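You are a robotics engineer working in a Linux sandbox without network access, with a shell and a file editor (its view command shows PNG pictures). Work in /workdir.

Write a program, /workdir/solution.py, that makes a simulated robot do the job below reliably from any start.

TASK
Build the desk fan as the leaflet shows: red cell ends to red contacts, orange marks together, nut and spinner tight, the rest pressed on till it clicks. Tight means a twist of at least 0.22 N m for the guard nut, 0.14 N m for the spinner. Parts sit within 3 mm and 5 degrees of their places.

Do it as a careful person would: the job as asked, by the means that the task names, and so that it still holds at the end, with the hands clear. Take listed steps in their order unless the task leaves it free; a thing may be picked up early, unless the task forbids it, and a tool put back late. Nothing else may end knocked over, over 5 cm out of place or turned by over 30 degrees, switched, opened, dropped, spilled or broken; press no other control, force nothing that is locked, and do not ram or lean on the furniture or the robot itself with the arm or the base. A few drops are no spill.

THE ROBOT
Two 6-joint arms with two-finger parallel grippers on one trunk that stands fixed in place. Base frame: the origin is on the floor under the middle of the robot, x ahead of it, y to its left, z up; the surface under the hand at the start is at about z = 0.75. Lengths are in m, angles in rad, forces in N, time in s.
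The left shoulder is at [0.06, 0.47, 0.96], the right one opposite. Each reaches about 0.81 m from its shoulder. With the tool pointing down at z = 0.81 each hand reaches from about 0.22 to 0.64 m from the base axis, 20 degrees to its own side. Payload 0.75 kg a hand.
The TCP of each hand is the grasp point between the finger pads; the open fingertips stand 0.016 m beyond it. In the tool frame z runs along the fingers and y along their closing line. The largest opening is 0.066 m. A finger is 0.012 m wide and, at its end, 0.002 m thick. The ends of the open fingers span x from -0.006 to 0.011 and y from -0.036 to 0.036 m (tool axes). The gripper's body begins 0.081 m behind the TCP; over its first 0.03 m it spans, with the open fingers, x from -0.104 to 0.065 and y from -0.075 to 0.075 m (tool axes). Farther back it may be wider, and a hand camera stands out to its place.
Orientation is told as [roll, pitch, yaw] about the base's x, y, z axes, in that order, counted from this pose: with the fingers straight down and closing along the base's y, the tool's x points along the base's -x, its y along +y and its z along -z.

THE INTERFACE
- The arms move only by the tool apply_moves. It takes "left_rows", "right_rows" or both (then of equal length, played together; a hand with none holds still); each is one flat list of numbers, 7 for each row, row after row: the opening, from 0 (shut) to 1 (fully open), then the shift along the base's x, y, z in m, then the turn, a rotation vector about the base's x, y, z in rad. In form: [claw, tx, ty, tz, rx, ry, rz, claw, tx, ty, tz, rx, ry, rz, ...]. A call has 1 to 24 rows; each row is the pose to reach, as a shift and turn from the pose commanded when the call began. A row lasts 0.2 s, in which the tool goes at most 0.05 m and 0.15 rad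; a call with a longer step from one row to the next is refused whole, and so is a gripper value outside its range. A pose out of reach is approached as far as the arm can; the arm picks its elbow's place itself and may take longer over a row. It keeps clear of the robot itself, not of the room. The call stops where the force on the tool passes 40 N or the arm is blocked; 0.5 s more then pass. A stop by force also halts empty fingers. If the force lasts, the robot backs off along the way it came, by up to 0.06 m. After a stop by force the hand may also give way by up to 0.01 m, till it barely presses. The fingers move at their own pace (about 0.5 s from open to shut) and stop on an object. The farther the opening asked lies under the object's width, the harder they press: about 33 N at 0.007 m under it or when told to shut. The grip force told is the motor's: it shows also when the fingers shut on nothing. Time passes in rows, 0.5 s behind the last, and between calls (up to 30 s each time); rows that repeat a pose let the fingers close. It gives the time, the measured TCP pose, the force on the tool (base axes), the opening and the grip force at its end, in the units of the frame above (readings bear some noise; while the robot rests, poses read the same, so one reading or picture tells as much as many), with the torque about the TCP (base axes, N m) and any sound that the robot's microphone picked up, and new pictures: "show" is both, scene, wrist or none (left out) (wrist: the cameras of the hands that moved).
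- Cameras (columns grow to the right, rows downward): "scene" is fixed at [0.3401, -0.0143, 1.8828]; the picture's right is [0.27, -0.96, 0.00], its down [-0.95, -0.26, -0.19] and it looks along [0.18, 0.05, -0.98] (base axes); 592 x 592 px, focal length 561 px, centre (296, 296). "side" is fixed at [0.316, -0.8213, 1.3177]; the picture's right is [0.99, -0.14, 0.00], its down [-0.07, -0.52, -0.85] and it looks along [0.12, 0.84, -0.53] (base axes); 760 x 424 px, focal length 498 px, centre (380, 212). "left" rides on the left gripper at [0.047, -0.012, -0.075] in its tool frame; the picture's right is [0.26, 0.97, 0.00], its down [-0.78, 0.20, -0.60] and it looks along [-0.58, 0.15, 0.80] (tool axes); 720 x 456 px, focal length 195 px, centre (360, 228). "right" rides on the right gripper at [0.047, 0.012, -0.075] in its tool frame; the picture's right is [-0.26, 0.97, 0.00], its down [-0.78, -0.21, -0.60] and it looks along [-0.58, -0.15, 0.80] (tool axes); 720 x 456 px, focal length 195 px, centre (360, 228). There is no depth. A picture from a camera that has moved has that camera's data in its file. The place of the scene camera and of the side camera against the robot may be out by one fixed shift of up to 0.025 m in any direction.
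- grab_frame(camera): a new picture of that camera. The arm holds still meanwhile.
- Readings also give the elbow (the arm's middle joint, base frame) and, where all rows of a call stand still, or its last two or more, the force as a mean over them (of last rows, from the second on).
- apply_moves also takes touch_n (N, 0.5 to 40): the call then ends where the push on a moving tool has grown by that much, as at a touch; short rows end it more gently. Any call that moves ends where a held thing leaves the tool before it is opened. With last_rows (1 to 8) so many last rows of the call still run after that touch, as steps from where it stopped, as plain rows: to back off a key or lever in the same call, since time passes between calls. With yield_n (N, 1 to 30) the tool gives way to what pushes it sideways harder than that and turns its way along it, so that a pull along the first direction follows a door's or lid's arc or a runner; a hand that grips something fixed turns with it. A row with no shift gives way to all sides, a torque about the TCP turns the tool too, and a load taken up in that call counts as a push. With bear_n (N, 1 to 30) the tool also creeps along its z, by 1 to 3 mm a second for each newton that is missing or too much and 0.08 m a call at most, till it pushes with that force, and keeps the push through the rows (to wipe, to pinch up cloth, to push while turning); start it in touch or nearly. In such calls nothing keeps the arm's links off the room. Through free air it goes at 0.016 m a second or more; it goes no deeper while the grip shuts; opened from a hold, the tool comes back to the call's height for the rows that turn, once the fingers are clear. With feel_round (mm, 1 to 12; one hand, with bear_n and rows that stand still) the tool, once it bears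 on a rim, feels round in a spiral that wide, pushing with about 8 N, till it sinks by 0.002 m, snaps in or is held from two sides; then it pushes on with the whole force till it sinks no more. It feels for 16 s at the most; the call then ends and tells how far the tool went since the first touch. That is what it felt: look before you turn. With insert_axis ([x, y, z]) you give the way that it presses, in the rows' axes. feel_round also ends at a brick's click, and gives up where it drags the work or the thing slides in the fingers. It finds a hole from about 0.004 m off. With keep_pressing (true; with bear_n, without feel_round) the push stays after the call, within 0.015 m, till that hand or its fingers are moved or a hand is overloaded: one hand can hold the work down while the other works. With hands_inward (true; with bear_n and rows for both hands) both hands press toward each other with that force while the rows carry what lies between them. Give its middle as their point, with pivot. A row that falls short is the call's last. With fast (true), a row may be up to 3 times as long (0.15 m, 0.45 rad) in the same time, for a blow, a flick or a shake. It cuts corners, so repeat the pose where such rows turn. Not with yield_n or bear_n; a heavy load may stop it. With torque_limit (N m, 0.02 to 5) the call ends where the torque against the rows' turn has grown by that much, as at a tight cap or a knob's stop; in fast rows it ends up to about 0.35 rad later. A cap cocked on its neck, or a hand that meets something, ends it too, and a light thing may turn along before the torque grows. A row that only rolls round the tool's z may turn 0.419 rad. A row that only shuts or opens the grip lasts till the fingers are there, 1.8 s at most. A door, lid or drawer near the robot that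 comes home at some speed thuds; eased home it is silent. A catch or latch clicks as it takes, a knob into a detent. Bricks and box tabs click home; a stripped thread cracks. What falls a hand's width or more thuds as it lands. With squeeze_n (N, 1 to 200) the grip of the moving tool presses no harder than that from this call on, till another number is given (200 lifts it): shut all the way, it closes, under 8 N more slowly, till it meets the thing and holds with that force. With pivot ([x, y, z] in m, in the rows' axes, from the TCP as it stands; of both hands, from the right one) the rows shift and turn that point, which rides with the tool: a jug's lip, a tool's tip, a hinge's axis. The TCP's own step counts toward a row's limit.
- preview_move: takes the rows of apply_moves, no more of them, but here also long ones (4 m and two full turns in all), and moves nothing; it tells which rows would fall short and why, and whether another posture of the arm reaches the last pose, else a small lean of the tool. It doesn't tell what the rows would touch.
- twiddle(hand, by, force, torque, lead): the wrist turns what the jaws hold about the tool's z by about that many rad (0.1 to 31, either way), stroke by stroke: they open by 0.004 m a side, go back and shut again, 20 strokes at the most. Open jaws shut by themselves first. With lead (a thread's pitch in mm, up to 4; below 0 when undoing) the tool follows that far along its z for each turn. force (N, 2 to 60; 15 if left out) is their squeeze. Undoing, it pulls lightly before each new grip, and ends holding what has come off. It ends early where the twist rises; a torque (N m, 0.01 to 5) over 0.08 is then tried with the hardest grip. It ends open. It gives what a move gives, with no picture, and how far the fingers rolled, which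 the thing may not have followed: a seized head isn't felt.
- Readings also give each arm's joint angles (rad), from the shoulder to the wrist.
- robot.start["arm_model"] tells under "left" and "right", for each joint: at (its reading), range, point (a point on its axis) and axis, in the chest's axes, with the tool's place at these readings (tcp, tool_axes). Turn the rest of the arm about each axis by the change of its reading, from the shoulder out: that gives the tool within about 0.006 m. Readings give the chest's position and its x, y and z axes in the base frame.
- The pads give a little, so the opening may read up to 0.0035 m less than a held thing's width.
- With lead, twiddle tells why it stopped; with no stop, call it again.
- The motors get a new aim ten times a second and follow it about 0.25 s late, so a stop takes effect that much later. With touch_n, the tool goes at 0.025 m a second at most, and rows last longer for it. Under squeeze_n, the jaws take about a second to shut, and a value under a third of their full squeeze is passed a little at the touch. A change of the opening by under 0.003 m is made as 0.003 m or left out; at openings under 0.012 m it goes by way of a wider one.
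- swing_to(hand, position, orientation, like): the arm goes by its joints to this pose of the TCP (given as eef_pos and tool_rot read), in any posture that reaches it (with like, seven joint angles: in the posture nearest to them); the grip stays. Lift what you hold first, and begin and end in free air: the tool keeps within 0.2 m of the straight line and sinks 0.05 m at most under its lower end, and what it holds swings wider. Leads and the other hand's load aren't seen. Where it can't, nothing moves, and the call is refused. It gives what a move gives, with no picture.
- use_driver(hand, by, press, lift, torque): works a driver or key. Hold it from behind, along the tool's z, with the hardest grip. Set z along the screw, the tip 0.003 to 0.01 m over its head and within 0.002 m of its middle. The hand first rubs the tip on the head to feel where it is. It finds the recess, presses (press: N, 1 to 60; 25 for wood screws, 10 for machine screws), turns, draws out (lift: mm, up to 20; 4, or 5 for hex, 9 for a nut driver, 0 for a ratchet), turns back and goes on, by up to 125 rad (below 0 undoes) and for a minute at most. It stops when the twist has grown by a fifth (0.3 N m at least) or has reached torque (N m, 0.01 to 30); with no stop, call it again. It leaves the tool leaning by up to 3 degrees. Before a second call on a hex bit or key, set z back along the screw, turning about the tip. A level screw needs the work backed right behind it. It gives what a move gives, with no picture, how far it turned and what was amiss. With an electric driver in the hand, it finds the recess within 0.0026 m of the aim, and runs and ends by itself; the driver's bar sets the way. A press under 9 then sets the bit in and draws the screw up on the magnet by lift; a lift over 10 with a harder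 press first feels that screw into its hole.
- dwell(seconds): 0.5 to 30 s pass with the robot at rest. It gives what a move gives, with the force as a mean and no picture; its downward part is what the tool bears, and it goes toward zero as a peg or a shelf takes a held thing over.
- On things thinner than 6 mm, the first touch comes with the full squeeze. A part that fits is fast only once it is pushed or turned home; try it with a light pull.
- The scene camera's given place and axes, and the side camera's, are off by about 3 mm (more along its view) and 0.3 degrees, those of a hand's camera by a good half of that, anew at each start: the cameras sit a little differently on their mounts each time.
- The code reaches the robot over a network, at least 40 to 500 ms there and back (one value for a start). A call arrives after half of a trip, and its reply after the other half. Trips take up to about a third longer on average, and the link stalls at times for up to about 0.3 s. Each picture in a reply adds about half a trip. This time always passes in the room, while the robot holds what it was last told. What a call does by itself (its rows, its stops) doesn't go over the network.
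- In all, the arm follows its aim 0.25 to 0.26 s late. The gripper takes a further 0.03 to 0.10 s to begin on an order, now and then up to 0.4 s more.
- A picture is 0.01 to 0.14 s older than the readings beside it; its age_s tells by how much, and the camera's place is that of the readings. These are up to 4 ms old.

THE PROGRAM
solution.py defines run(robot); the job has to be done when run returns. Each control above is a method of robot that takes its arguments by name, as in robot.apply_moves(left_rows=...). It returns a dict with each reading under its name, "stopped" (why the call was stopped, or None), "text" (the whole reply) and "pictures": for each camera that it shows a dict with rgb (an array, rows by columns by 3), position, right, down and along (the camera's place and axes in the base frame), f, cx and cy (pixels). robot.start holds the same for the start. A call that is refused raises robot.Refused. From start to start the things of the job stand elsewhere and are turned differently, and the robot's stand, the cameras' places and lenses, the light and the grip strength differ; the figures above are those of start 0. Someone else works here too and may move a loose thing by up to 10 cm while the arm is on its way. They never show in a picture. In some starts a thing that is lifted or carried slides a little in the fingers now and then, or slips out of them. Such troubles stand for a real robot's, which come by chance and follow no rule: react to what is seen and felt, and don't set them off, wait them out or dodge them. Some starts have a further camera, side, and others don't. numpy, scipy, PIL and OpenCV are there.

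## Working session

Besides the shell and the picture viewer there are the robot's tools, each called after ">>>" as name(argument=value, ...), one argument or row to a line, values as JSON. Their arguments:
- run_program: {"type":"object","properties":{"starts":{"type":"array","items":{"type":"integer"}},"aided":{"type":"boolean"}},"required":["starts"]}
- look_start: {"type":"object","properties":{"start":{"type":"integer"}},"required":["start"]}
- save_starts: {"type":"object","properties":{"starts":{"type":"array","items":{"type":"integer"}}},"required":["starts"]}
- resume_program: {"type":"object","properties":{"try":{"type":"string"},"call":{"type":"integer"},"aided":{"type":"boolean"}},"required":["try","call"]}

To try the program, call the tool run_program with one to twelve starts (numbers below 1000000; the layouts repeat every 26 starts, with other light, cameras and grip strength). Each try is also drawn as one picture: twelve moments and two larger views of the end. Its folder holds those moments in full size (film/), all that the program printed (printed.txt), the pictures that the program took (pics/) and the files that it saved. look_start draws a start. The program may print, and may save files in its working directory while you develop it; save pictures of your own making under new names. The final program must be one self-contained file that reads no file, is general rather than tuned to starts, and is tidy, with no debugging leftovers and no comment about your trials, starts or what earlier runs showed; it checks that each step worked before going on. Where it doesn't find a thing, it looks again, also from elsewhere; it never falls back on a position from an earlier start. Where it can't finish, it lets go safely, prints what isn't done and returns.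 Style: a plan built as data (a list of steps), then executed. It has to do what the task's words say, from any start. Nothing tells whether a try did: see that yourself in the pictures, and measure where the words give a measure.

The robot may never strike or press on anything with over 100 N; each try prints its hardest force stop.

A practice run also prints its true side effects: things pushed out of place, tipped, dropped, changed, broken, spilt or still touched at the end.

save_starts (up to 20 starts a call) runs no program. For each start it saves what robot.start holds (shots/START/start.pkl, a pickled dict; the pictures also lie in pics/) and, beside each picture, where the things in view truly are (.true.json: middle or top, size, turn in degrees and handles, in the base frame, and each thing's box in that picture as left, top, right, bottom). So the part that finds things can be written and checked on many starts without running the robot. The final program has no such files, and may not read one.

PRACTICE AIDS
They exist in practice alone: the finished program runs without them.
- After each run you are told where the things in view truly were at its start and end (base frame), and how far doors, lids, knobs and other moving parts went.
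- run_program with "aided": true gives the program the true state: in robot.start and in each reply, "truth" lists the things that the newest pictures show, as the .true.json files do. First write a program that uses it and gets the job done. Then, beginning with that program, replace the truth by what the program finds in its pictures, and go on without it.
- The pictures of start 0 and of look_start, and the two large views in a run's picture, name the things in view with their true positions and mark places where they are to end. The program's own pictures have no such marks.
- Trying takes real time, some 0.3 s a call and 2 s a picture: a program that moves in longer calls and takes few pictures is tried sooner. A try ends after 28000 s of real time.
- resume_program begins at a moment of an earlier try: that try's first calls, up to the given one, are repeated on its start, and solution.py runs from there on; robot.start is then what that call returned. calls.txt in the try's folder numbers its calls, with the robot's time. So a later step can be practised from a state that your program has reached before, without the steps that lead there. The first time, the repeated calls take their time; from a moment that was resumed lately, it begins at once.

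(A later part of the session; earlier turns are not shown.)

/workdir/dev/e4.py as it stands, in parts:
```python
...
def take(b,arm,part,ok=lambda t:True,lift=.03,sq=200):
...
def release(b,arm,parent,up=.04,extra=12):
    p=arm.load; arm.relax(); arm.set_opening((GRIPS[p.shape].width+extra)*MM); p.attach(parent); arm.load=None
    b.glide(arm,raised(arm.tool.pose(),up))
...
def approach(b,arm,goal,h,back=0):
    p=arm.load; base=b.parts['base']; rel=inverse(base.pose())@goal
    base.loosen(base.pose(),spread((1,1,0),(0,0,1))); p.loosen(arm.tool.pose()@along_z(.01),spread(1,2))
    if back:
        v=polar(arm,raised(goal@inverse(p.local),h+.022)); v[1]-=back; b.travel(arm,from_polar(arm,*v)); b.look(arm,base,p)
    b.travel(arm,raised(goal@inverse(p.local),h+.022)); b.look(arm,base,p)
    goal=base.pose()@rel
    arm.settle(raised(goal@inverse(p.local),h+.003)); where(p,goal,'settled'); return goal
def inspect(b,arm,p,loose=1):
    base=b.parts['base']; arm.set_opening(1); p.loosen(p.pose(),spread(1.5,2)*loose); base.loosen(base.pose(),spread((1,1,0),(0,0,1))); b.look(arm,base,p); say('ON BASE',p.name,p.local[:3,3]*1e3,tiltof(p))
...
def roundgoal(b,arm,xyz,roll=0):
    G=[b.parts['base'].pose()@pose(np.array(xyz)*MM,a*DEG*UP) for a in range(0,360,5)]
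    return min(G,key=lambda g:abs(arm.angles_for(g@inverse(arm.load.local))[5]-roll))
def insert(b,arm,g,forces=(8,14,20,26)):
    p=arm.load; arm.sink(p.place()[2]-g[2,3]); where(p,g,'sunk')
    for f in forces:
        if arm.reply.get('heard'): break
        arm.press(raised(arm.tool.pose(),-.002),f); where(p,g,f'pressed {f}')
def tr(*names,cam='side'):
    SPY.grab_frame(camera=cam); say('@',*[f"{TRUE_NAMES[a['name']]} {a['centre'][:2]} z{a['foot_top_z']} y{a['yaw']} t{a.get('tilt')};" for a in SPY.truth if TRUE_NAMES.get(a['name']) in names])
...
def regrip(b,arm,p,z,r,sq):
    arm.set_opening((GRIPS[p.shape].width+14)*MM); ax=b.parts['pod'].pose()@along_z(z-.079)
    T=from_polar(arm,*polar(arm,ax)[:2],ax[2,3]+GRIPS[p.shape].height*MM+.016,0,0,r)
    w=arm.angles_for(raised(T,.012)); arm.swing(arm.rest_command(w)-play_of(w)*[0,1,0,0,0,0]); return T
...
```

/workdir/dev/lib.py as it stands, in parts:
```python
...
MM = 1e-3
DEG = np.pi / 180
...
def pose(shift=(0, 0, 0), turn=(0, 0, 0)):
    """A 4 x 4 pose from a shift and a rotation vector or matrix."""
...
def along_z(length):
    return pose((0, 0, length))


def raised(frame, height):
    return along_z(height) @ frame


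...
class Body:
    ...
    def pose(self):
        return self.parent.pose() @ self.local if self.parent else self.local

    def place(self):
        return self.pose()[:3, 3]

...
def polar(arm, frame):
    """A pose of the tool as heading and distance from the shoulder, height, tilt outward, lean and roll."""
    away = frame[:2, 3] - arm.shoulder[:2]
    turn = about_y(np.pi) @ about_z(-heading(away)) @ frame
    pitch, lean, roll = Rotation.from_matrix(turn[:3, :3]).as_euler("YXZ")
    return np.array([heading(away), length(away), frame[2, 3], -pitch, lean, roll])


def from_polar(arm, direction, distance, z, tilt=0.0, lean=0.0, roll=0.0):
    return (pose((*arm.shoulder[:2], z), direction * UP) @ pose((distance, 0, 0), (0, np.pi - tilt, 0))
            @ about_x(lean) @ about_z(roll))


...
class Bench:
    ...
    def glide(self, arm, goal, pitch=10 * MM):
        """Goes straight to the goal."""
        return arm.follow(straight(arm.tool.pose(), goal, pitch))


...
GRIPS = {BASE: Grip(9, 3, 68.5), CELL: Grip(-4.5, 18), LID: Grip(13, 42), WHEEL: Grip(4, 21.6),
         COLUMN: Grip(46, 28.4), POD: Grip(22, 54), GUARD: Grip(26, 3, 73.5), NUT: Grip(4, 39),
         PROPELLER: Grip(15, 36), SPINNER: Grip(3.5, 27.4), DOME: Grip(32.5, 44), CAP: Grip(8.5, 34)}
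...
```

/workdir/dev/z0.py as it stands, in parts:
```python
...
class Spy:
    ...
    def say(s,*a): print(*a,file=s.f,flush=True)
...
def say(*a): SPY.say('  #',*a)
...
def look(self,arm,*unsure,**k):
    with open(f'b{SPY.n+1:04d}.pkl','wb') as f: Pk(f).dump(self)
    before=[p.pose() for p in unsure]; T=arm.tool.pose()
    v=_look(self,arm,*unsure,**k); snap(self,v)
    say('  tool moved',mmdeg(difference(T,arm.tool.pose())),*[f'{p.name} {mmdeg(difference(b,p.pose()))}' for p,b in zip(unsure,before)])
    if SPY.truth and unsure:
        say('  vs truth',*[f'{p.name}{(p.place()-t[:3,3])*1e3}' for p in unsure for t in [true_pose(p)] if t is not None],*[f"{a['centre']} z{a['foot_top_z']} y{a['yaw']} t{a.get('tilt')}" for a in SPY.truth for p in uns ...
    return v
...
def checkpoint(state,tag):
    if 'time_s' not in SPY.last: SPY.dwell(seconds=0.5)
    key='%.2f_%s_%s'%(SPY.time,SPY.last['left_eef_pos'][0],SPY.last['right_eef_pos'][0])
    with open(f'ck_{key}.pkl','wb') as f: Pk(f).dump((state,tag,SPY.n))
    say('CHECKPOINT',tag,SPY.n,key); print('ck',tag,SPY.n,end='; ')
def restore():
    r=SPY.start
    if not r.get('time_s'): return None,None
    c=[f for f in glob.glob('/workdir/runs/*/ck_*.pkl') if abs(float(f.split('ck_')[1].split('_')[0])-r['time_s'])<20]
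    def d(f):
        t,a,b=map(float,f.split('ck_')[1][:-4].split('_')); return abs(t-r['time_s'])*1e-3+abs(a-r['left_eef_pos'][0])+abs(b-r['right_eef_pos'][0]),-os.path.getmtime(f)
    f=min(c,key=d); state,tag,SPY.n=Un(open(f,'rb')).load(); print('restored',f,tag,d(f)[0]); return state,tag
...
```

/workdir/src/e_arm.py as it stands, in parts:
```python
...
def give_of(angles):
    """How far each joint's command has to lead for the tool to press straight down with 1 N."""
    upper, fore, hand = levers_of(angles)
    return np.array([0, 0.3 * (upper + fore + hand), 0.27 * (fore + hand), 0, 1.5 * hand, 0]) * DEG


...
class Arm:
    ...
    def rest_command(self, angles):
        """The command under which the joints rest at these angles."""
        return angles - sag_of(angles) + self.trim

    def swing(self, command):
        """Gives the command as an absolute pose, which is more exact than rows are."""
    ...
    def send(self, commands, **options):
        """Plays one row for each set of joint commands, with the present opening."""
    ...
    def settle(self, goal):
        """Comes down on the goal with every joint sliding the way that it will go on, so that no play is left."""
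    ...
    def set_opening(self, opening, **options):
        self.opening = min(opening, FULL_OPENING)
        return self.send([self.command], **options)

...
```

```bash
cd /workdir && cat dev/z0.py dev/e4.py dev/e5.py; cat dev/L dev/S dev/M
```

```text
# ======== dev harness
import pickle, time, os, glob, json, sys, traceback
np.set_printoptions(precision=1, suppress=True, linewidth=200)
TRUE_NAMES={'desk fan base':'base','base lid':'lid','speed wheel':'wheel','column':'column','motor pod':'pod','deep guard':'guard','guard nut':'nut','propeller':'propeller','spinner':'spinner','domed guard':'dome','hub cap':'cap','battery cell':'cell'}
class Spy:
    def __init__(s, robot): s.robot=robot; s.start=robot.start; s.truth=robot.start.get('truth'); s.n=0; s.f=open('log.txt','w'); s.time=robot.start.get('time_s'); s.last=robot.start; s.np=0
    def __getattr__(s, name):
        if name.startswith('__'): raise AttributeError(name)
        f=getattr(s.robot,name)
        if name=='Refused': return f
        def g(**k):
            t=time.time(); r=f(**k); s.n+=1
            if r.get('truth'): s.truth=r['truth']
            if 'time_s' in r: s.time=r['time_s']
            hs=[h for h in('left','right') if h+'_rows' in k or k.get('hand')==h]
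            a={x:(v if 'rows' not in x or x=='last_rows' else (len(v)//7,(np.array(v[-7:])*[66,1e3,1e3,1e3,57.3,57.3,57.3]).round(1).tolist())) for x,v in k.items() if x not in('like','orientation','position','hand')}
            std=('pictures','truth','text','time_s','chest','eef_pos','tool_rot','_force','torque','gripper_width','joint angles','elbow','joints allow','taken','mean force')
            line=f"{s.n} t={s.time} {name.replace('apply_moves','')} "+' '.join(f'{x[:1] if x.endswith("t_rows") else x}={v}' for x,v in a.items()).replace(', ',',')+' ->' 
            if name!='preview_move':
                for h in hs: line+=f" p={(np.array(r[h+'_eef_pos'])*1e3).round(1).tolist()} F={r[h+'_force']} Mz={r[h+'_ft_torque'][2]} w={r[h+'_gripper_width']*1e3:.1f} g={r[h+'_finger_force']}"
            else: line+=r['text']
            line+=' '+str({x:(v.replace('the force on the tool changed by as much as was asked','TOUCH').replace('(the readings are from after the stop); the commanded pose is now the measured one','c=m') if isinstance(v,str) else v) for x,v in r.items() if v is not None and not any(q in x for q in std+('stopped in','stops so far'))} or '')+f" [{time.time()-t:.1f}s]"
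            s.say(line); s.last=r
            if 'left the tool' in (r.get('stopped') or '') and STRICT: raise Trouble('slip')
            return r
        return g
    def say(s,*a): print(*a,file=s.f,flush=True)
SPY=None; STRICT=True
def say(*a): SPY.say('  #',*a)
def mmdeg(d): return np.asarray(d)*np.r_[[1e3]*3,[57.3]*3]
def overlay(bench,view,s=2):
    im=cv2.resize(np.clip(view.image,0,255).astype(np.uint8),None,fx=s,fy=s,interpolation=cv2.INTER_CUBIC); txt=[]
    for p in bench.known():
        o=bench.outline(view,p)
        if len(o.points)<3: continue
        u=o.project()[0]; u=u[view.shows(u)]; ag=o.agreement()
        if ag is not None: txt.append(f'{p.name}:{ag:.2f}')
        for q in (u+.5)*s-.5: cv2.circle(im,tuple(np.round(q*8).astype(int)),5,(255,0,255),-1,cv2.LINE_AA,3)
    return (im[::-1,::-1] if view.camera.parent else im),txt
class Pk(pickle.Pickler):
    def persistent_id(s,o):
        if isinstance(o,Spy): return 'robot'
        if isinstance(o,(type,Shape)):
            for k,v in globals().items():
                if v is o and (isinstance(o,Shape) or o.__module__==Spy.__module__): return k
class Un(pickle.Unpickler):
    def persistent_load(s,k): return SPY if k=='robot' else globals()[k]
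def snap(bench,view,tag=''):
    im,txt=overlay(bench,view); cv2.imwrite(f'v{SPY.n:04d}.jpg',im[...,::-1],[1,85]); say('look',tag,' '.join(txt))
_look=Bench.look
def look(self,arm,*unsure,**k):
    with open(f'b{SPY.n+1:04d}.pkl','wb') as f: Pk(f).dump(self)
    before=[p.pose() for p in unsure]; T=arm.tool.pose()
    v=_look(self,arm,*unsure,**k); snap(self,v)
    say('  tool moved',mmdeg(difference(T,arm.tool.pose())),*[f'{p.name} {mmdeg(difference(b,p.pose()))}' for p,b in zip(unsure,before)])
    if SPY.truth and unsure:
        say('  vs truth',*[f'{p.name}{(p.place()-t[:3,3])*1e3}' for p in unsure for t in [true_pose(p)] if t is not None],*[f"{a['centre']} z{a['foot_top_z']} y{a['yaw']} t{a.get('tilt')}" for a in SPY.truth for p in unsure if TRUE_NAMES.get(a['name'],'?') in p.name and length(p.place()-a['centre'])<.06])
    return v
Bench.look=look
def true_poses(tl):
    out=[]
    for a in tl:
        n=TRUE_NAMES.get(a['name'])
        if not n or 'centre' not in a: continue
        T=pose((*a['centre'][:2],a['foot_top_z'][0]),UP*a.get('yaw',0)*DEG)
        if n=='cell': T[2,3]=a['centre'][2]; T=T@about_y(np.pi/2)
        if n in('base','lid'): T=T@pose((0,1.5*MM,0))
        out.append((n,T))
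    return out
def true_pose(p):
    c=[T for n,T in true_poses(SPY.truth) if n in p.name]
    return min(c,key=lambda T:length(T[:3,3]-p.place())) if c else None
def checkpoint(state,tag):
    if 'time_s' not in SPY.last: SPY.dwell(seconds=0.5)
    key='%.2f_%s_%s'%(SPY.time,SPY.last['left_eef_pos'][0],SPY.last['right_eef_pos'][0])
    with open(f'ck_{key}.pkl','wb') as f: Pk(f).dump((state,tag,SPY.n))
    say('CHECKPOINT',tag,SPY.n,key); print('ck',tag,SPY.n,end='; ')
def restore():
    r=SPY.start
    if not r.get('time_s'): return None,None
    c=[f for f in glob.glob('/workdir/runs/*/ck_*.pkl') if abs(float(f.split('ck_')[1].split('_')[0])-r['time_s'])<20]
    def d(f):
        t,a,b=map(float,f.split('ck_')[1][:-4].split('_')); return abs(t-r['time_s'])*1e-3+abs(a-r['left_eef_pos'][0])+abs(b-r['right_eef_pos'][0]),-os.path.getmtime(f)
    f=min(c,key=d); state,tag,SPY.n=Un(open(f,'rb')).load(); print('restored',f,tag,d(f)[0]); return state,tag
def run(robot):
    global SPY
    SPY=Spy(robot)
    try: main(SPY)
    except Exception: print(traceback.format_exc()[-900:])
SH={'base':BASE,'cell 1':CELL,'cell 2':CELL,'lid':LID,'wheel':WHEEL,'column':COLUMN,'pod':POD,'guard':GUARD,'nut':NUT,'propeller':PROPELLER,'spinner':SPINNER,'dome':DOME,'cap':CAP}
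def setup(robot):
    b=Bench(robot,SH); k=1
    for n,T in true_poses(robot.truth):
        if n=='cell': n=f'cell {k}'; k+=1
        p=b.parts[n]; p.put(None,T); p.known=True; p.loosen(pose(T[:3,3]),spread((3,3,0) if n=='propeller' else (.6,.6,0),(0,0,1)))
    for arm in b.arms: b.park(arm)
    for arm in b.arms:
        s=arm.side
        for az,rho,z,tilt,lean,roll in [(-45,.45,.95,0,0,0),(-45,.52,.90,0,0,-80),(-25,.45,.90,-15,0,0),(-15,.45,.90,0,0,80),(-15,.55,.90,25,0,0)]:
            g=from_polar(arm,s*az*DEG,rho,z,tilt*DEG,lean,s*roll*DEG); b.travel(arm,g); say('miss',mmdeg(difference(g,arm.tool.pose())))
            b.look(arm); say(arm.joints.errors/DEG,mmdeg(difference(pose(arm.shoulder),arm.stand.local)))
        b.park(arm)
    return b
def miss(arm,g,tag=''): say('miss',tag,mmdeg(difference(g,arm.tool.pose())),'trim',arm.trim/DEG)
def tiltof(p): return round(angle_between(level_frame(p)[:3,2],UP)/DEG,1)
def where(p,goal,tag=''): say('AT',tag,p.name,mmdeg(difference(goal,p.pose())))
def take(b,arm,part,ok=lambda t:True,lift=.03,sq=200):
    cost,tool,op=[g for g in grasps(b,arm,part) if ok(g[1])][0]; say('TAKE',part.name,arm.hand,round(cost,2),polar(arm,tool)*[57.3,1e3,1e3,57.3,57.3,57.3])
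    rel=inverse(level_frame(part))@tool; g=GRIPS[part.shape]
    h=(9*MM if part.shape is CELL else part.shape.top if part.shape is not POD else .044)-g.height*MM
    arm.opening=FULL_OPENING
    b.travel(arm,raised(tool,h+.03)); part.loosen(pose(part.place()),spread((1,1,0),(0,0,1))); b.look(arm,part); miss(arm,raised(tool,h+.03),'travel')
    tool=level_frame(part)@rel; arm.opening=op
    arm.settle(raised(tool,h+.004)); miss(arm,raised(tool,h+.004),'settled')
    arm.sink(arm.tool.place()[2]-tool[2,3]); miss(arm,tool,'sunk')
    arm.set_opening(0,squeeze_n=sq); miss(arm,tool,'closed')
    part.attach(arm.tool); arm.load=part; part.loosen(arm.tool.pose()@along_z(.01),spread(1.5,3))
    b.glide(arm,raised(tool,lift))
    b.look(arm,part); say('tilt',tiltof(part))
def release(b,arm,parent,up=.04,extra=12):
    p=arm.load; arm.relax(); arm.set_opening((GRIPS[p.shape].width+extra)*MM); p.attach(parent); arm.load=None
    b.glide(arm,raised(arm.tool.pose(),up))
def put(b,arm,goal):
    p=arm.load; T=goal@inverse(p.local); b.travel(arm,raised(T,.025)); arm.settle(raised(T,.005)); where(p,goal,'settled')
    arm.sink(arm.tool.place()[2]-T[2,3]+.003); where(p,goal,'down')
    release(b,arm,None); f=level_frame(p); T=pose((*f[:2,3],goal[2,3]),heading(f[:3,0])*UP)
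    p.put(None,T@inverse(f)@p.pose()); p.loosen(T,spread((2,2,0),(0,0,2))); arm.set_opening(1); b.look(arm,p)
def shift(b,arm,p,xy,**k):
    take(b,arm,p,**k); f=level_frame(p); z=.759 if p.shape is CELL else .75
    a=heading(f[:3,0])+heading(np.array(xy)-arm.shoulder[:2])-heading(f[:2,3]-arm.shoulder[:2])
    put(b,arm,pose((*xy,z),a*UP)@inverse(f)@p.pose())
def approach(b,arm,goal,h,back=0):
    p=arm.load; base=b.parts['base']; rel=inverse(base.pose())@goal
    base.loosen(base.pose(),spread((1,1,0),(0,0,1))); p.loosen(arm.tool.pose()@along_z(.01),spread(1,2))
    if back:
        v=polar(arm,raised(goal@inverse(p.local),h+.022)); v[1]-=back; b.travel(arm,from_polar(arm,*v)); b.look(arm,base,p)
    b.travel(arm,raised(goal@inverse(p.local),h+.022)); b.look(arm,base,p)
    goal=base.pose()@rel
    arm.settle(raised(goal@inverse(p.local),h+.003)); where(p,goal,'settled'); return goal
def inspect(b,arm,p,loose=1):
    base=b.parts['base']; arm.set_opening(1); p.loosen(p.pose(),spread(1.5,2)*loose); base.loosen(base.pose(),spread((1,1,0),(0,0,1))); b.look(arm,base,p); say('ON BASE',p.name,p.local[:3,3]*1e3,tiltof(p))
def cellgoal(b,p,y): return b.parts['base'].pose()@pose((0,y,.014))@inverse(level_frame(p))@p.pose()
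def roundgoal(b,arm,xyz,roll=0):
    G=[b.parts['base'].pose()@pose(np.array(xyz)*MM,a*DEG*UP) for a in range(0,360,5)]
    return min(G,key=lambda g:abs(arm.angles_for(g@inverse(arm.load.local))[5]-roll))
def insert(b,arm,g,forces=(8,14,20,26)):
    p=arm.load; arm.sink(p.place()[2]-g[2,3]); where(p,g,'sunk')
    for f in forces:
        if arm.reply.get('heard'): break
        arm.press(raised(arm.tool.pose(),-.002),f); where(p,g,f'pressed {f}')
def tr(*names,cam='side'):
    SPY.grab_frame(camera=cam); say('@',*[f"{TRUE_NAMES[a['name']]} {a['centre'][:2]} z{a['foot_top_z']} y{a['yaw']} t{a.get('tilt')};" for a in SPY.truth if TRUE_NAMES.get(a['name']) in names])
def roll(arm,to,pace,**k):
    c=arm.command.copy(); n=1+int(abs(to-c[5])/pace)
    return arm.send([np.r_[c[:5],a] for a in np.linspace(c[5],to,n+1)[1:]],**k)
def stroke(b,arm,p,sense=1,lim=.12,pace=.25,span=1.5,f=3):
    base=b.parts['base']; arm.relax(); arm.set_opening((GRIPS[p.shape].width+12)*MM); roll(arm,-sense*span,.4)
    arm.set_opening(0); arm.press(arm.tool.pose(),f); c=arm.command.copy(); r=roll(arm,sense*span,pace,torque_limit=lim)
    if r['stopped']: arm.command=np.r_[c[:5],arm.joints.angles[5]]
    say('@',arm.tool.place()*1e3,r['right_ft_torque'],r['right_force'],r['stopped'],r.get('heard')); tr('base',p.name); return r
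def regrip(b,arm,p,z,r,sq):
    arm.set_opening((GRIPS[p.shape].width+14)*MM); ax=b.parts['pod'].pose()@along_z(z-.079)
    T=from_polar(arm,*polar(arm,ax)[:2],ax[2,3]+GRIPS[p.shape].height*MM+.016,0,0,r)
    w=arm.angles_for(raised(T,.012)); arm.swing(arm.rest_command(w)-play_of(w)*[0,1,0,0,0,0]); return T
def stroke(b,arm,p,z,sense=1,lim=.12,pace=.3,span=2.65,f=3,sq=15):
    base=b.parts['base']; regrip(b,arm,p,z,-sense*span,sq); p.put(b.parts['pod'],along_z(z-.079)); p.loosen(p.pose(),spread((0,0,1.5),0)); base.loosen(base.pose(),spread((1,1,0),(0,0,2))); b.look(arm)
    ax=b.parts['pod'].pose()@along_z(z-.079); T=from_polar(arm,*polar(arm,ax)[:2],ax[2,3]+GRIPS[p.shape].height*MM+.016,0,0,-sense*span)
    arm.settle(T); e=mmdeg(difference(T,arm.tool.pose()))
    arm.set_opening(0,squeeze_n=sq); w=arm.joints.angles; arm.swing(arm.rest_command(w)+(f+3)*give_of(w)); r=roll(arm,sense*span,pace,torque_limit=lim); turned=arm.joints.angles[5]-w[5]
    say('@',round(z*1e3,1),round(p.local[2,3]*1e3+79,1),e[:3],arm.tool.place()*1e3,round(turned,2),r['right_ft_torque'],r['right_force'],(r['stopped'] or '')[:60],r.get('heard')); tr('base',p.name,'guard'); return r,turned
def main(robot):
    b,tag=restore(); L,R=b.arms; P=b.parts; base=P['base']; p=P['nut']; R.load=None; z=.134; R.relax()
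    for i in range(10):
        r,t=stroke(b,R,p,z); z=max(.126,z-t/6.283*1.25e-3)
        if r['stopped']: break
    checkpoint(b,'snug')
#!/bin/bash
# L [run glob] : log of the newest (or given) run
d=$(ls -d /workdir/runs/${1}* | tail -1); echo $d; cut -c1-${W:-260} $d/log.txt | grep -v grab_frame
#!/bin/bash
W=${W:-220} /workdir/dev/L $1 | grep -E 'miss cl|AT|TAKE|heard|stopped|CHECK|truth|ON BASE|@'
#!/usr/bin/env python
# M run n1 n2 ... : mosaic of look overlays (centre crop; 'f' prefix = full)
import sys,glob,cv2; sys.path.insert(0,'/workdir/dev'); from v import mosaic
d=sorted(glob.glob('/workdir/runs/'+sys.argv[1].replace('-','')+'*'))[-1]; ims=[]
ns=sys.argv[2:] or [f[-8:-4] for f in sorted(glob.glob(d+'/v*.jpg'))][-6:]
for n in ns:
    im=cv2.imread(f"{d}/v{int(n.lstrip('f')):04d}.jpg")[...,::-1]
    ims.append(im[270:830,370:1070] if n[0]!='f' and im.shape[1]==1440 else cv2.resize(im,None,fx=700/im.shape[1],fy=700/im.shape[1],interpolation=cv2.INTER_AREA) if len(ns)>1 else im)
mosaic(ims,2 if len(ims) in(2,4) else min(3,len(ims)),labels=ns)
```

View /workdir/start0/pics/000_scene.png

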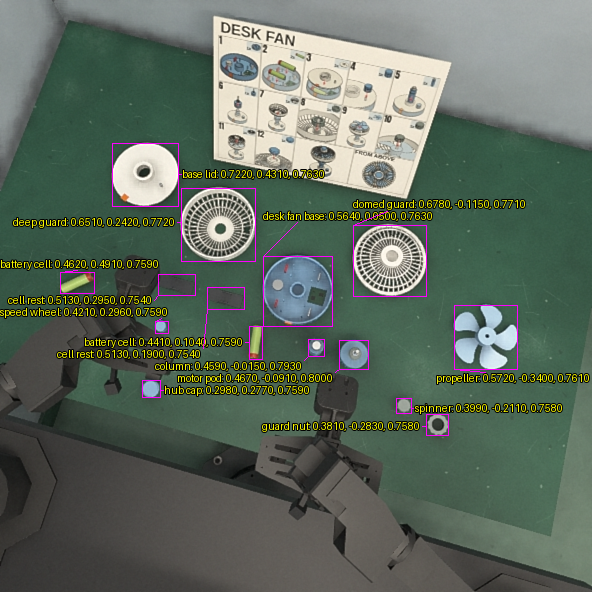

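View /workdir/start0/pics/000_side.png

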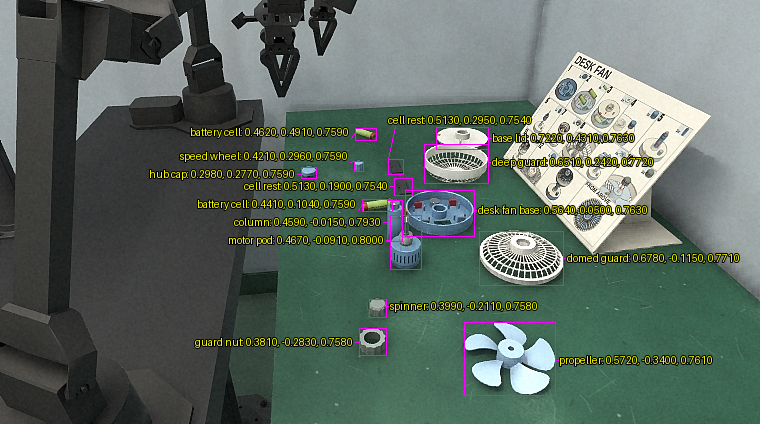

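```bash
cd /workdir && cat dev/e6.py dev/build.py dev/v.py dev/truth.py; dev/L 031 | tail -32
```

```text
def main(robot):
    b=Bench(robot,SH); a=b.arms[1]; rng=np.random.default_rng(1)
    for rho,z,t in [(.42,.86,0),(.54,.86,0),(.51,.97,0),(.68,.86,35)]:
      for i in range(4):
        g=from_polar(a,(20+10*(i%2))*DEG,rho,z,t*DEG,rng.normal()*.03,rng.normal()*(t==0)); b.travel(a,raised(g,.022)); e0=mmdeg(difference(raised(g,.022),a.tool.pose()))
        if i==0: T=a.tool.pose(); a.view(); say('@ view',mmdeg(difference(T,a.tool.pose())))
        a.settle(g); e1=mmdeg(difference(g,a.tool.pose())); a.sink(.015); e2=mmdeg(difference(raised(g,-.015),a.tool.pose())); say('@',e0[:3],e1[:3],e2[:5],a.trim/DEG)
import sys,glob
# build.py [extra dev files...] : concatenates src/*.py (+extras) into solution.py and dev/lib.py
src='\n\n'.join(open(f).read() for f in sorted(glob.glob('/workdir/src/*.py')))
open('/workdir/dev/lib.py','w').write(src)
if sys.argv[1:]!=['lib']:
    open('/workdir/solution.py','w').write('\n\n'.join([src]+[open('/workdir/dev/'+f).read() for f in sys.argv[1:]]))
import pickle,numpy as np,cv2,glob,sys
from PIL import Image
def rd(n): return sorted(glob.glob(f'/workdir/runs/{int(n):03d}_*' if not isinstance(n,tuple) else f'/workdir/runs/{n[0]:03d}_*start{n[1]}'))[0]
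def load(n): return pickle.load(open(rd(n)+'/log.pkl','rb'))
def pics(n):
    out=[]
    for i,(name,k,r) in enumerate(load(n)):
        if name=='start': continue
        for c,p in (r.get('pictures') or {}).items(): out.append((i,k.get('tag',''),c,p,r))
    return out
def mosaic(ims,cols,path='/tmp/a.png',labels=None):
    h=max(i.shape[0] for i in ims); w=max(i.shape[1] for i in ims)
    rows=(len(ims)+cols-1)//cols
    M=np.zeros((h*rows,w*cols,3),np.uint8)
    for j,im in enumerate(ims):
        if im.ndim==2: im=np.dstack([im]*3)
        im=np.ascontiguousarray(im.astype(np.uint8))
        if labels: cv2.putText(im,str(labels[j]),(3,14),0,0.5,(255,255,0),1)
        M[h*(j//cols):h*(j//cols)+im.shape[0],w*(j%cols):w*(j%cols)+im.shape[1]]=im
    Image.fromarray(M).save(path)
def up(im,s): return cv2.resize(np.ascontiguousarray(im),None,fx=s,fy=s,interpolation=cv2.INTER_CUBIC)
import json,glob,pickle,numpy as np
def things(i):
    out=[]
    for c in ['scene','side','left','right']:
        try: t=json.load(open(f'/workdir/shots/{i}/pics/000_{c}.true.json'))['things']
        except FileNotFoundError: continue
        for a in t:
            if not any(b['name']==a['name'] and b.get('centre')==a.get('centre') for b in out): out.append(a)
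    return out
350 t=708.6 swing_to  -> p=[318.1, -12.1, 897.7] F=[0.3, 1.6, 4.1] Mz=-0.04 w=53.3 g=0.0  [1.6s]
351 t=710.7  r=(1,[0.0,0.0,0.0,0.0,0.0,0.0,0.0]) squeeze_n=15 -> p=[317.4, -12.3, 895.2] F=[-3.4, -5.4, 0.2] Mz=-0.02 w=39.2 g=13.3  [5.1s]
352 t=711.8 swing_to  -> p=[317.4, -12.4, 895.1] F=[8.8, 14.8, 8.6] Mz=-0.01 w=39.2 g=13.3  [4.4s]
353 t=717.6  r=(18,[0.0,0.0,0.0,-0.0,-1.0,3.9,58.4]) torque_limit=0.12 -> p=[317.9, -13.1, 894.3] F=[-3.8, -6.2, 1.7] Mz=0.06 w=39.2 g=12.9  [20.6s]
  # @ 128.8 128.8 [ 0.1 -0.2  2. ] [309.5  -4.  897.3] 5.25 [-0.02, 0.03, 0.06] [-3.8, -6.2, 1.7]  None
  # @ base [0.308, -0.003] z[0.75, 0.776] y-115.0 t0; guard [0.31, -0.005] z[0.873, 0.917] y-175.0 t0; nut [0.31, -0.004] z[0.878, 0.894] y59.0 t0;
355 t=719.4  r=(1,[53.0,0.0,0.0,0.0,0.0,0.0,0.0]) -> p=[317.9, -13.0, 894.1] F=[-2.4, -6.8, 1.8] Mz=0.0 w=53.3 g=0.1  [3.4s]
356 t=724.4 swing_to  -> p=[317.4, -12.8, 908.6] F=[-0.9, -1.3, -6.8] Mz=0.02 w=53.3 g=0.1  [4.8s]
  # look  pod:0.45 guard:0.66 nut:0.39 spinner:0.65 cap:0.86
  #   tool moved [ 0.9  0.5  0.2  0.  -0.1  0. ]
358 t=726.2 swing_to  -> p=[314.4, -9.6, 908.4] F=[7.6, 14.7, 2.6] Mz=-0.03 w=53.3 g=0.1  [1.6s]
359 t=727.3 swing_to  -> p=[315.0, -10.5, 903.0] F=[3.9, 7.5, 3.8] Mz=-0.02 w=53.3 g=0.0  [1.1s]
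360 t=728.5 swing_to  -> p=[319.0, -12.6, 898.1] F=[0.7, 3.4, 5.5] Mz=-0.02 w=53.3 g=0.2  [1.3s]
361 t=730.4  r=(1,[0.0,0.0,0.0,0.0,0.0,0.0,0.0]) squeeze_n=15 -> p=[318.8, -12.3, 895.3] F=[4.3, 10.0, 5.3] Mz=-0.08 w=38.9 g=13.1  [4.2s]
362 t=731.5 swing_to  -> p=[318.8, -12.3, 895.3] F=[4.2, 8.3, 5.6] Mz=-0.05 w=38.9 g=12.3  [4.0s]
363 t=737.6  r=(18,[0.0,0.0,0.0,-0.0,-1.4,3.4,58.4]) torque_limit=0.12 -> p=[318.3, -13.1, 894.6] F=[-7.6, -14.0, -0.8] Mz=0.06 w=38.9 g=12.5  [22.1s]
  # @ 127.7 128.1 [ 0.8 -0.   3.4] [309.9  -4.1 897.6] 5.25 [0.18, -0.19, 0.06] [-7.6, -14.0, -0.8]  None
  # @ base [0.31, -0.004] z[0.75, 0.777] y-117.0 t0; guard [0.311, -0.006] z[0.873, 0.919] y-177.0 t0; nut [0.311, -0.006] z[0.877, 0.893] y118.0 t0;
365 t=739.6  r=(1,[53.0,0.0,0.0,0.0,0.0,0.0,0.0]) -> p=[318.6, -13.4, 894.4] F=[-4.9, -8.7, -0.1] Mz=0.04 w=52.9 g=0.1  [4.0s]
366 t=744.5 swing_to  -> p=[317.7, -13.2, 908.4] F=[1.6, 3.1, -5.1] Mz=0.02 w=52.9 g=0.2  [5.6s]
  # look  pod:0.47 guard:0.64 nut:0.41 spinner:0.57 cap:0.85
  #   tool moved [ 1.1  0.3  0.3  0.  -0.1  0.1]
368 t=746.5 swing_to  -> p=[316.9, -11.5, 908.1] F=[6.0, 11.6, 1.2] Mz=0.0 w=52.9 g=0.1  [1.7s]
369 t=747.6 swing_to  -> p=[317.8, -12.0, 904.0] F=[2.9, 6.6, 4.0] Mz=-0.02 w=52.9 g=0.0  [1.1s]
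370 t=748.7 swing_to  -> p=[320.6, -14.2, 896.6] F=[0.5, 2.8, 5.2] Mz=-0.01 w=52.9 g=0.1  [1.2s]
371 t=750.6  r=(1,[0.0,0.0,0.0,0.0,0.0,0.0,0.0]) squeeze_n=15 -> p=[320.3, -13.7, 894.1] F=[6.5, 12.2, 7.9] Mz=-0.06 w=38.9 g=12.7  [4.0s]
372 t=751.8 swing_to  -> p=[320.3, -13.7, 894.1] F=[2.4, 4.1, 4.7] Mz=0.0 w=38.9 g=12.2  [3.5s]
373 t=754.5  r=(18,[0.0,0.0,0.0,0.0,-0.7,3.6,58.2]) torque_limit=0.12 -> p=[319.9, -14.8, 893.5] F=[3.3, 6.5, 2.6] Mz=-0.21 w=38.5 g=11.3 {'stopped': 'stopped in row 6 (right hand): the torque grew by the amount asked; the commanded pose is now the measured on
  # @ 126.7 126.8 [ 0.7 -0.2  2.9] [311.4  -5.4 896.4] 1.45 [-0.04, 0.12, -0.21] [3.3, 6.5, 2.6] stopped in row 6 (right hand): the torque grew by the amount None
  # @ base [0.309, -0.004] z[0.75, 0.776] y-124.0 t0; guard [0.31, -0.005] z[0.873, 0.917] y176.0 t0; nut [0.31, -0.004] z[0.876, 0.892] y32.0 t0;
375 t=756.7 dwell seconds=0.5 ->  [4.5s]
  # CHECKPOINT snug 375 756.70_0.0671_0.32
```

```bash
cd /workdir && cat > dev/e5.py <<'E'
def main(robot):
    b,tag=restore(); L,R=b.arms; P=b.parts; base=P['base']; p=P['nut']; z=.126; arm=R
    regrip(b,arm,p,z,-1,200); b.look(arm)
    ax=b.parts['pod'].pose()@along_z(z-.079); T=from_polar(arm,*polar(arm,ax)[:2],ax[2,3]+GRIPS[p.shape].height*MM+.016,0,0,-1)
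    arm.settle(T); arm.set_opening(0,squeeze_n=200); w=arm.joints.angles; arm.swing(arm.rest_command(w)+(12+3)*give_of(w)); tr('base','nut')
    for i in range(24):
        c=arm.command.copy(); c[5]+=4*DEG; r=arm.send([c,c,c])
        say('@',i,round((arm.command[5]-arm.joints.angles[5])/DEG,2),r['right_ft_torque'],r.get('right_mean force'),r['stopped'],r.get('heard'),arm.tool.place()*1e3)
        if i%2: tr('base','nut')
        if r.get('heard'): break
E
python dev/build.py z0.py e4.py e5.py
```

```text
(no output)
```

>>> resume_program(
  try="031_start0",
  call=375,
  aided=true,
)

```text
start 0: the program ran to its end; ended at 812 s after 45 calls; force stops 0; side effects: df rear is still touched; df nut is still touched; picture: runs/032_start0/film.png
truly, at the start (base frame, m): desk fan base middle [0.564, 0.05, 0.763], turned -90.0 degrees; deep guard middle [0.651, 0.242, 0.772], turned -178.0 degrees; propeller middle [0.572, -0.34, 0.761], turned 130.0 degrees; battery cell middle [0.441, 0.104, 0.759], turned 8.0 degrees; battery cell middle [0.462, 0.491, 0.759], turned 132.0 degrees; base lid middle [0.722, 0.431, 0.763], turned -112.0 degrees; speed wheel middle [0.421, 0.296, 0.759], turned 41.0 degrees; column middle [0.459, -0.015, 0.793], turned 161.0 degrees; motor pod middle [0.467, -0.091, 0.8], turned -134.0 degrees; guard nut middle [0.381, -0.283, 0.758], turned 36.0 degrees; spinner middle [0.399, -0.211, 0.758], turned -51.0 degrees; domed guard middle [0.678, -0.115, 0.771], turned -88.0 degrees; hub cap middle [0.298, 0.277, 0.759], turned -157.0 degrees; cell rest middle [0.513, 0.19, 0.754], turned -90.0 degrees; cell rest middle [0.513, 0.295, 0.754], turned -90.0 degrees
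truly, at the end (base frame, m): desk fan base middle [0.309, -0.002, 0.763], turned -129.0 degrees; deep guard middle [0.309, -0.003, 0.895], turned 170.0 degrees; propeller middle [0.572, -0.34, 0.761], turned 130.0 degrees; base lid middle [0.309, -0.002, 0.783], turned -129.0 degrees; speed wheel middle [0.28, -0.038, 0.79], turned -54.0 degrees; column middle [0.31, -0.003, 0.798], turned 150.0 degrees; motor pod middle [0.31, -0.003, 0.88], turned -134.0 degrees; guard nut middle [0.31, -0.003, 0.884], turned -32.0 degrees; spinner middle [0.399, -0.211, 0.758], turned -51.0 degrees; domed guard middle [0.678, -0.115, 0.771], turned -88.0 degrees; hub cap middle [0.298, 0.277, 0.759], turned -157.0 degrees; cell rest middle [0.513, 0.19, 0.754], turned -90.0 degrees; cell rest middle [0.513, 0.295, 0.754], turned -90.0 degrees
restored /workdir/runs/031_start0/ck_756.70_0.0671_0.32.pkl snug 0.00019999999999997797
```

```bash
cd /workdir && dev/S
```

```text
  # @ base [0.309, -0.004] z[0.75, 0.776] y-124.0 t0; nut [0.311, -0.004] z[0.876, 0.892] y32.0 t0;
  # @ 0 1.84 [0.58, -0.08, 0.31] [-5.02, -10.45, 16.09] None None [311.2  -5.1 896.1]
  # @ 1 2.44 [-0.03, 0.08, 0.34] [0.78, -0.42, 18.37] None None [311.2  -5.2 896.1]
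  # @ base [0.309, -0.004] z[0.75, 0.776] y-124.0 t0; nut [0.311, -0.004] z[0.876, 0.892] y27.0 t0;
  # @ 2 1.33 [0.21, 0.05, 0.22] [3.97, 6.37, 19.6] None None [311.   -5.4 894.7]
  # @ 3 2.08 [0.37, -0.25, 0.33] [-4.08, -8.45, 14.72] None None [311.1  -5.4 894.1]
  # @ base [0.309, -0.004] z[0.75, 0.776] y-125.0 t0; nut [0.311, -0.004] z[0.876, 0.892] y26.0 t0;
  # @ 4 2.63 [0.4, -0.24, 0.42] [-0.48, -2.48, 15.97] None None [311.   -5.3 893.7]
  # @ 5 3.1 [0.11, 0.09, 0.56] [0.69, -0.74, 15.68] None None [310.8  -5.4 893.4]
  # @ base [0.309, -0.003] z[0.75, 0.776] y-125.0 t0; nut [0.31, -0.004] z[0.876, 0.892] y23.0 t0;
  # @ 6 3.63 [0.01, 0.11, 0.54] [0.52, -1.22, 16.69] None None [310.7  -5.4 893.1]
  # @ 7 3.79 [0.13, 0.16, 0.62] [0.32, -1.72, 15.18] None None [310.7  -5.2 892.9]
  # @ base [0.309, -0.003] z[0.75, 0.776] y-125.0 t0; nut [0.31, -0.004] z[0.876, 0.892] y18.0 t0;
  # @ 8 4.34 [0.34, -0.03, 0.73] [0.91, -0.35, 14.23] None None [310.5  -5.2 892.8]
  # @ 9 4.95 [0.29, 0.03, 0.79] [4.89, 5.56, 16.44] None None [310.4  -5.5 892.7]
  # @ base [0.309, -0.003] z[0.75, 0.776] y-126.0 t0; nut [0.31, -0.004] z[0.876, 0.892] y14.0 t0;
  # @ 10 2.97 [0.46, -0.22, 0.45] [-3.32, -7.56, 12.85] None None [310.2  -5.7 892.4]
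  # @ 11 3.07 [0.49, -0.15, 0.5] [-1.0, -4.09, 14.22] None None [310.   -5.7 892.2]
  # @ base [0.309, -0.003] z[0.75, 0.776] y-126.0 t0; nut [0.31, -0.004] z[0.876, 0.892] y5.0 t0;
  # @ 12 3.26 [0.5, -0.14, 0.51] [-1.51, -4.44, 13.6] None None [309.8  -5.7 892.1]
  # @ 13 3.24 [0.43, -0.12, 0.59] [-2.14, -6.12, 13.1] None None [309.6  -5.7 892.1]
  # @ base [0.309, -0.003] z[0.75, 0.776] y-126.0 t0; nut [0.31, -0.004] z[0.876, 0.892] y-3.0 t0;
  # @ 14 3.67 [0.24, 0.12, 0.57] [0.46, -1.51, 15.8] None None [309.5  -5.6 892.1]
  # @ 15 3.72 [0.34, -0.07, 0.64] [-1.98, -5.48, 14.73] None None [309.4  -5.5 892.1]
  # @ base [0.309, -0.003] z[0.75, 0.776] y-127.0 t0; nut [0.31, -0.004] z[0.876, 0.892] y-10.0 t0;
  # @ 16 4.14 [0.47, -0.15, 0.73] [-5.05, -10.46, 13.77] None None [309.2  -5.5 892.3]
  # @ 17 4.34 [0.43, -0.18, 0.75] [-4.35, -10.4, 13.38] None None [309.1  -5.5 892.2]
  # @ base [0.309, -0.003] z[0.75, 0.776] y-127.0 t0; nut [0.31, -0.004] z[0.876, 0.892] y-17.0 t0;
  # @ 18 4.61 [0.37, -0.14, 0.75] [-0.42, -2.63, 15.57] None None [309.   -5.4 892.3]
  # @ 19 4.68 [0.43, -0.14, 0.77] [-2.24, -6.54, 14.8] None None [308.7  -5.4 892.3]
  # @ base [0.309, -0.003] z[0.75, 0.776] y-128.0 t0; nut [0.31, -0.004] z[0.876, 0.892] y-24.0 t0;
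  # @ 20 4.95 [0.4, 0.05, 0.85] [-1.45, -4.02, 15.06] None None [308.   -5.4 892.1]
  # @ 21 4.66 [0.3, -0.2, 0.78] [-1.12, -4.16, 15.6] None None [307.3  -5.2 892.2]
  # @ base [0.309, -0.003] z[0.75, 0.776] y-129.0 t0; nut [0.31, -0.003] z[0.876, 0.892] y-28.0 t0;
  # @ 22 3.48 [0.44, -0.25, 0.6] [-3.85, -7.79, 15.7] None None [305.7  -5.2 892.2]
  # @ 23 5.15 [-0.17, 0.15, 0.84] [-1.91, -4.4, 16.38] None None [305.4  -4.9 892.1]
  # @ base [0.309, -0.002] z[0.75, 0.776] y-129.0 t0; nut [0.31, -0.003] z[0.876, 0.892] y-31.0 t0;
```

```bash
cd /workdir && cat >> dev/e4.py <<'E'
def tighten(b,arm,p,z,lim,sense=1,step=8,f=8,n=20):
    regrip(b,arm,p,z,-sense,200); b.look(arm)
    ax=b.parts['pod'].pose()@along_z(z-.079); T=from_polar(arm,*polar(arm,ax)[:2],ax[2,3]+GRIPS[p.shape].height*MM+.017,0,0,-sense)
    arm.settle(T); arm.set_opening(0,squeeze_n=200); w=arm.joints.angles; arm.swing(arm.rest_command(w)+(f+3)*give_of(w)); tr('base',p.name)
    for i in range(n):
        c=arm.command.copy(); c[5]+=sense*step*DEG; r=arm.send([c,c])
        say('@',i,round((arm.command[5]-arm.joints.angles[5])/DEG,2),r['right_ft_torque'],r.get('right_mean force'),r['stopped'],r.get('heard'),arm.tool.place()*1e3)
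        if i%3==2: tr('base',p.name)
        if r.get('heard') or r['right_ft_torque'][2]*sense>lim: break
    tr('base',p.name); arm.set_opening((GRIPS[p.shape].width+12)*MM); b.glide(arm,raised(arm.tool.pose(),.05)); tr('base',p.name)
E
cat > dev/e5.py <<'E'
def main(robot):
    b,tag=restore(); L,R=b.arms; P=b.parts; base=P['base']; p=P['nut']; z=.126; arm=R
    tighten(b,R,p,z,.42)
    p=P['propeller']; take(b,R,p); g=approach(b,R,roundgoal(b,R,(0,0,144)),.036,back=.05); checkpoint(b,'prop over')
    insert(b,R,g,(4,10,16)); tr('base','propeller'); release(b,R,base,.05); inspect(b,R,p); tr('base','propeller','pod'); checkpoint(b,'prop')
E
python dev/build.py z0.py e4.py e5.py
```

```text
(no output)
```

>>> resume_program(
  try="031_start0",
  call=375,
  aided=true,
)

```text
start 0: the program ran to its end; ended at 828 s after 47 calls; force stops 0; side effects: none; picture: runs/033_start0/film.png
truly, at the start (base frame, m): desk fan base middle [0.564, 0.05, 0.763], turned -90.0 degrees; deep guard middle [0.651, 0.242, 0.772], turned -178.0 degrees; propeller middle [0.572, -0.34, 0.761], turned 130.0 degrees; battery cell middle [0.441, 0.104, 0.759], turned 8.0 degrees; battery cell middle [0.462, 0.491, 0.759], turned 132.0 degrees; base lid middle [0.722, 0.431, 0.763], turned -112.0 degrees; speed wheel middle [0.421, 0.296, 0.759], turned 41.0 degrees; column middle [0.459, -0.015, 0.793], turned 161.0 degrees; motor pod middle [0.467, -0.091, 0.8], turned -134.0 degrees; guard nut middle [0.381, -0.283, 0.758], turned 36.0 degrees; spinner middle [0.399, -0.211, 0.758], turned -51.0 degrees; domed guard middle [0.678, -0.115, 0.771], turned -88.0 degrees; hub cap middle [0.298, 0.277, 0.759], turned -157.0 degrees; cell rest middle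 [0.513, 0.19, 0.754], turned -90.0 degrees; cell rest middle [0.513, 0.295, 0.754], turned -90.0 degrees
truly, at the end (base frame, m): desk fan base middle [0.309, -0.004, 0.763], turned -125.0 degrees; deep guard middle [0.31, -0.005, 0.895], turned 175.0 degrees; propeller middle [0.31, -0.007, 0.907], turned 171.0 degrees; base lid middle [0.309, -0.004, 0.783], turned -125.0 degrees; speed wheel middle [0.284, -0.042, 0.79], turned -49.0 degrees; column middle [0.31, -0.004, 0.798], turned 155.0 degrees; motor pod middle [0.31, -0.004, 0.88], turned -129.0 degrees; guard nut middle [0.31, -0.004, 0.884], turned 22.0 degrees; spinner middle [0.399, -0.211, 0.758], turned -51.0 degrees; domed guard middle [0.678, -0.115, 0.771], turned -88.0 degrees; hub cap middle [0.298, 0.277, 0.759], turned -157.0 degrees; cell rest middle [0.513, 0.19, 0.754], turned -90.0 degrees; cell rest middle [0.513, 0.295, 0.754], turned -90.0 degrees
restored /workdir/runs/031_start0/ck_756.70_0.0671_0.32.pkl snug 0.00019999999999997797
ck prop over 410; ck prop 422;
```

```bash
cd /workdir && dev/S; dev/M -
```

```text
  # @ base [0.309, -0.004] z[0.75, 0.776] y-124.0 t0; nut [0.311, -0.004] z[0.876, 0.892] y32.0 t0;
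  # @ 0 2.43 [0.41, -0.13, 0.42] None None None [311.7  -6.8 894.8]
  # @ 1 2.55 [0.3, -0.05, 0.38] None None None [311.4  -7.3 894.4]
  # @ 2 3.1 [-0.06, 0.14, 0.44] None None None [311.1  -7.6 893.8]
  # @ base [0.309, -0.004] z[0.75, 0.776] y-125.0 t0; nut [0.31, -0.004] z[0.876, 0.892] y22.0 t0;
  # @ base [0.309, -0.004] z[0.75, 0.776] y-125.0 t0; nut [0.31, -0.004] z[0.876, 0.892] y22.0 t0;
  # @ base [0.309, -0.004] z[0.75, 0.776] y-125.0 t0; nut [0.31, -0.004] z[0.876, 0.892] y22.0 t0;
  # TAKE propeller right 0.0 [ 14.4 530.6 781.    0.    0.   -9.9]
  #   vs truth propeller[2.4 1.7 0. ] [0.572, -0.34, 0.761] z[0.75, 0.773] y130.0 t0
  # miss closed [ 0.5 -0.4 -1.   0.1 -0.1  0.1] trim [-0.1  0.  -0.1  0.2  0.1 -0.3]
  #   vs truth propeller[2.1 1.7 0.5] [0.571, -0.341, 0.793] z[0.78, 0.805] y130.0 t1
  #   vs truth base[ 0.7  0.4 -0. ] propeller[ 0.9  2.3 -0.5] [0.309, -0.004, 0.763] z[0.75, 0.776] y-125.0 t0 [0.285, -0.048, 0.965] z[0.953, 0.976] y171.0 t0
  #   vs truth base[ 0.4  0.4 -0. ] propeller[ 0.9  3.2 -0.6] [0.309, -0.004, 0.763] z[0.75, 0.776] y-125.0 t0 [0.31, -0.009, 0.963] z[0.951, 0.975] y171.0 t0
  # AT settled propeller [-0.7  0.2 36.1 -0.1  0.   0.2]
  # CHECKPOINT prop over 410 810.60_0.0671_0.3181
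  # AT sunk propeller [-0.8  0.5  4.6  0.4 -0.1 -0.1]
  # AT pressed 4 propeller [-0.6  0.7  0.6  0.4  0.  -0.2]
  # AT pressed 10 propeller [-0.2  1.   0.6  0.5 -0.1 -0.2]
  # AT pressed 16 propeller [-0.1  0.6  0.6  0.6 -0.2 -0.4]
  # @ base [0.309, -0.004] z[0.75, 0.776] y-125.0 t0; propeller [0.31, -0.007] z[0.895, 0.919] y171.0 t0;
  #   vs truth base[ 0.3  0.6 -0. ] propeller[ 0.8  3.2 -0.5] [0.309, -0.004, 0.763] z[0.75, 0.776] y-125.0 t0 [0.31, -0.007, 0.907] z[0.895, 0.919] y171.0 t0
  # ON BASE propeller [ -0.5   0.1 144.5] 0.3
  # @ base [0.309, -0.004] z[0.75, 0.776] y-125.0 t0; propeller [0.31, -0.007] z[0.895, 0.919] y171.0 t0; pod [0.31, -0.004] z[0.829, 0.93] y-129.0 t0;
  # CHECKPOINT prop 422 827.70_0.0671_0.3185
```

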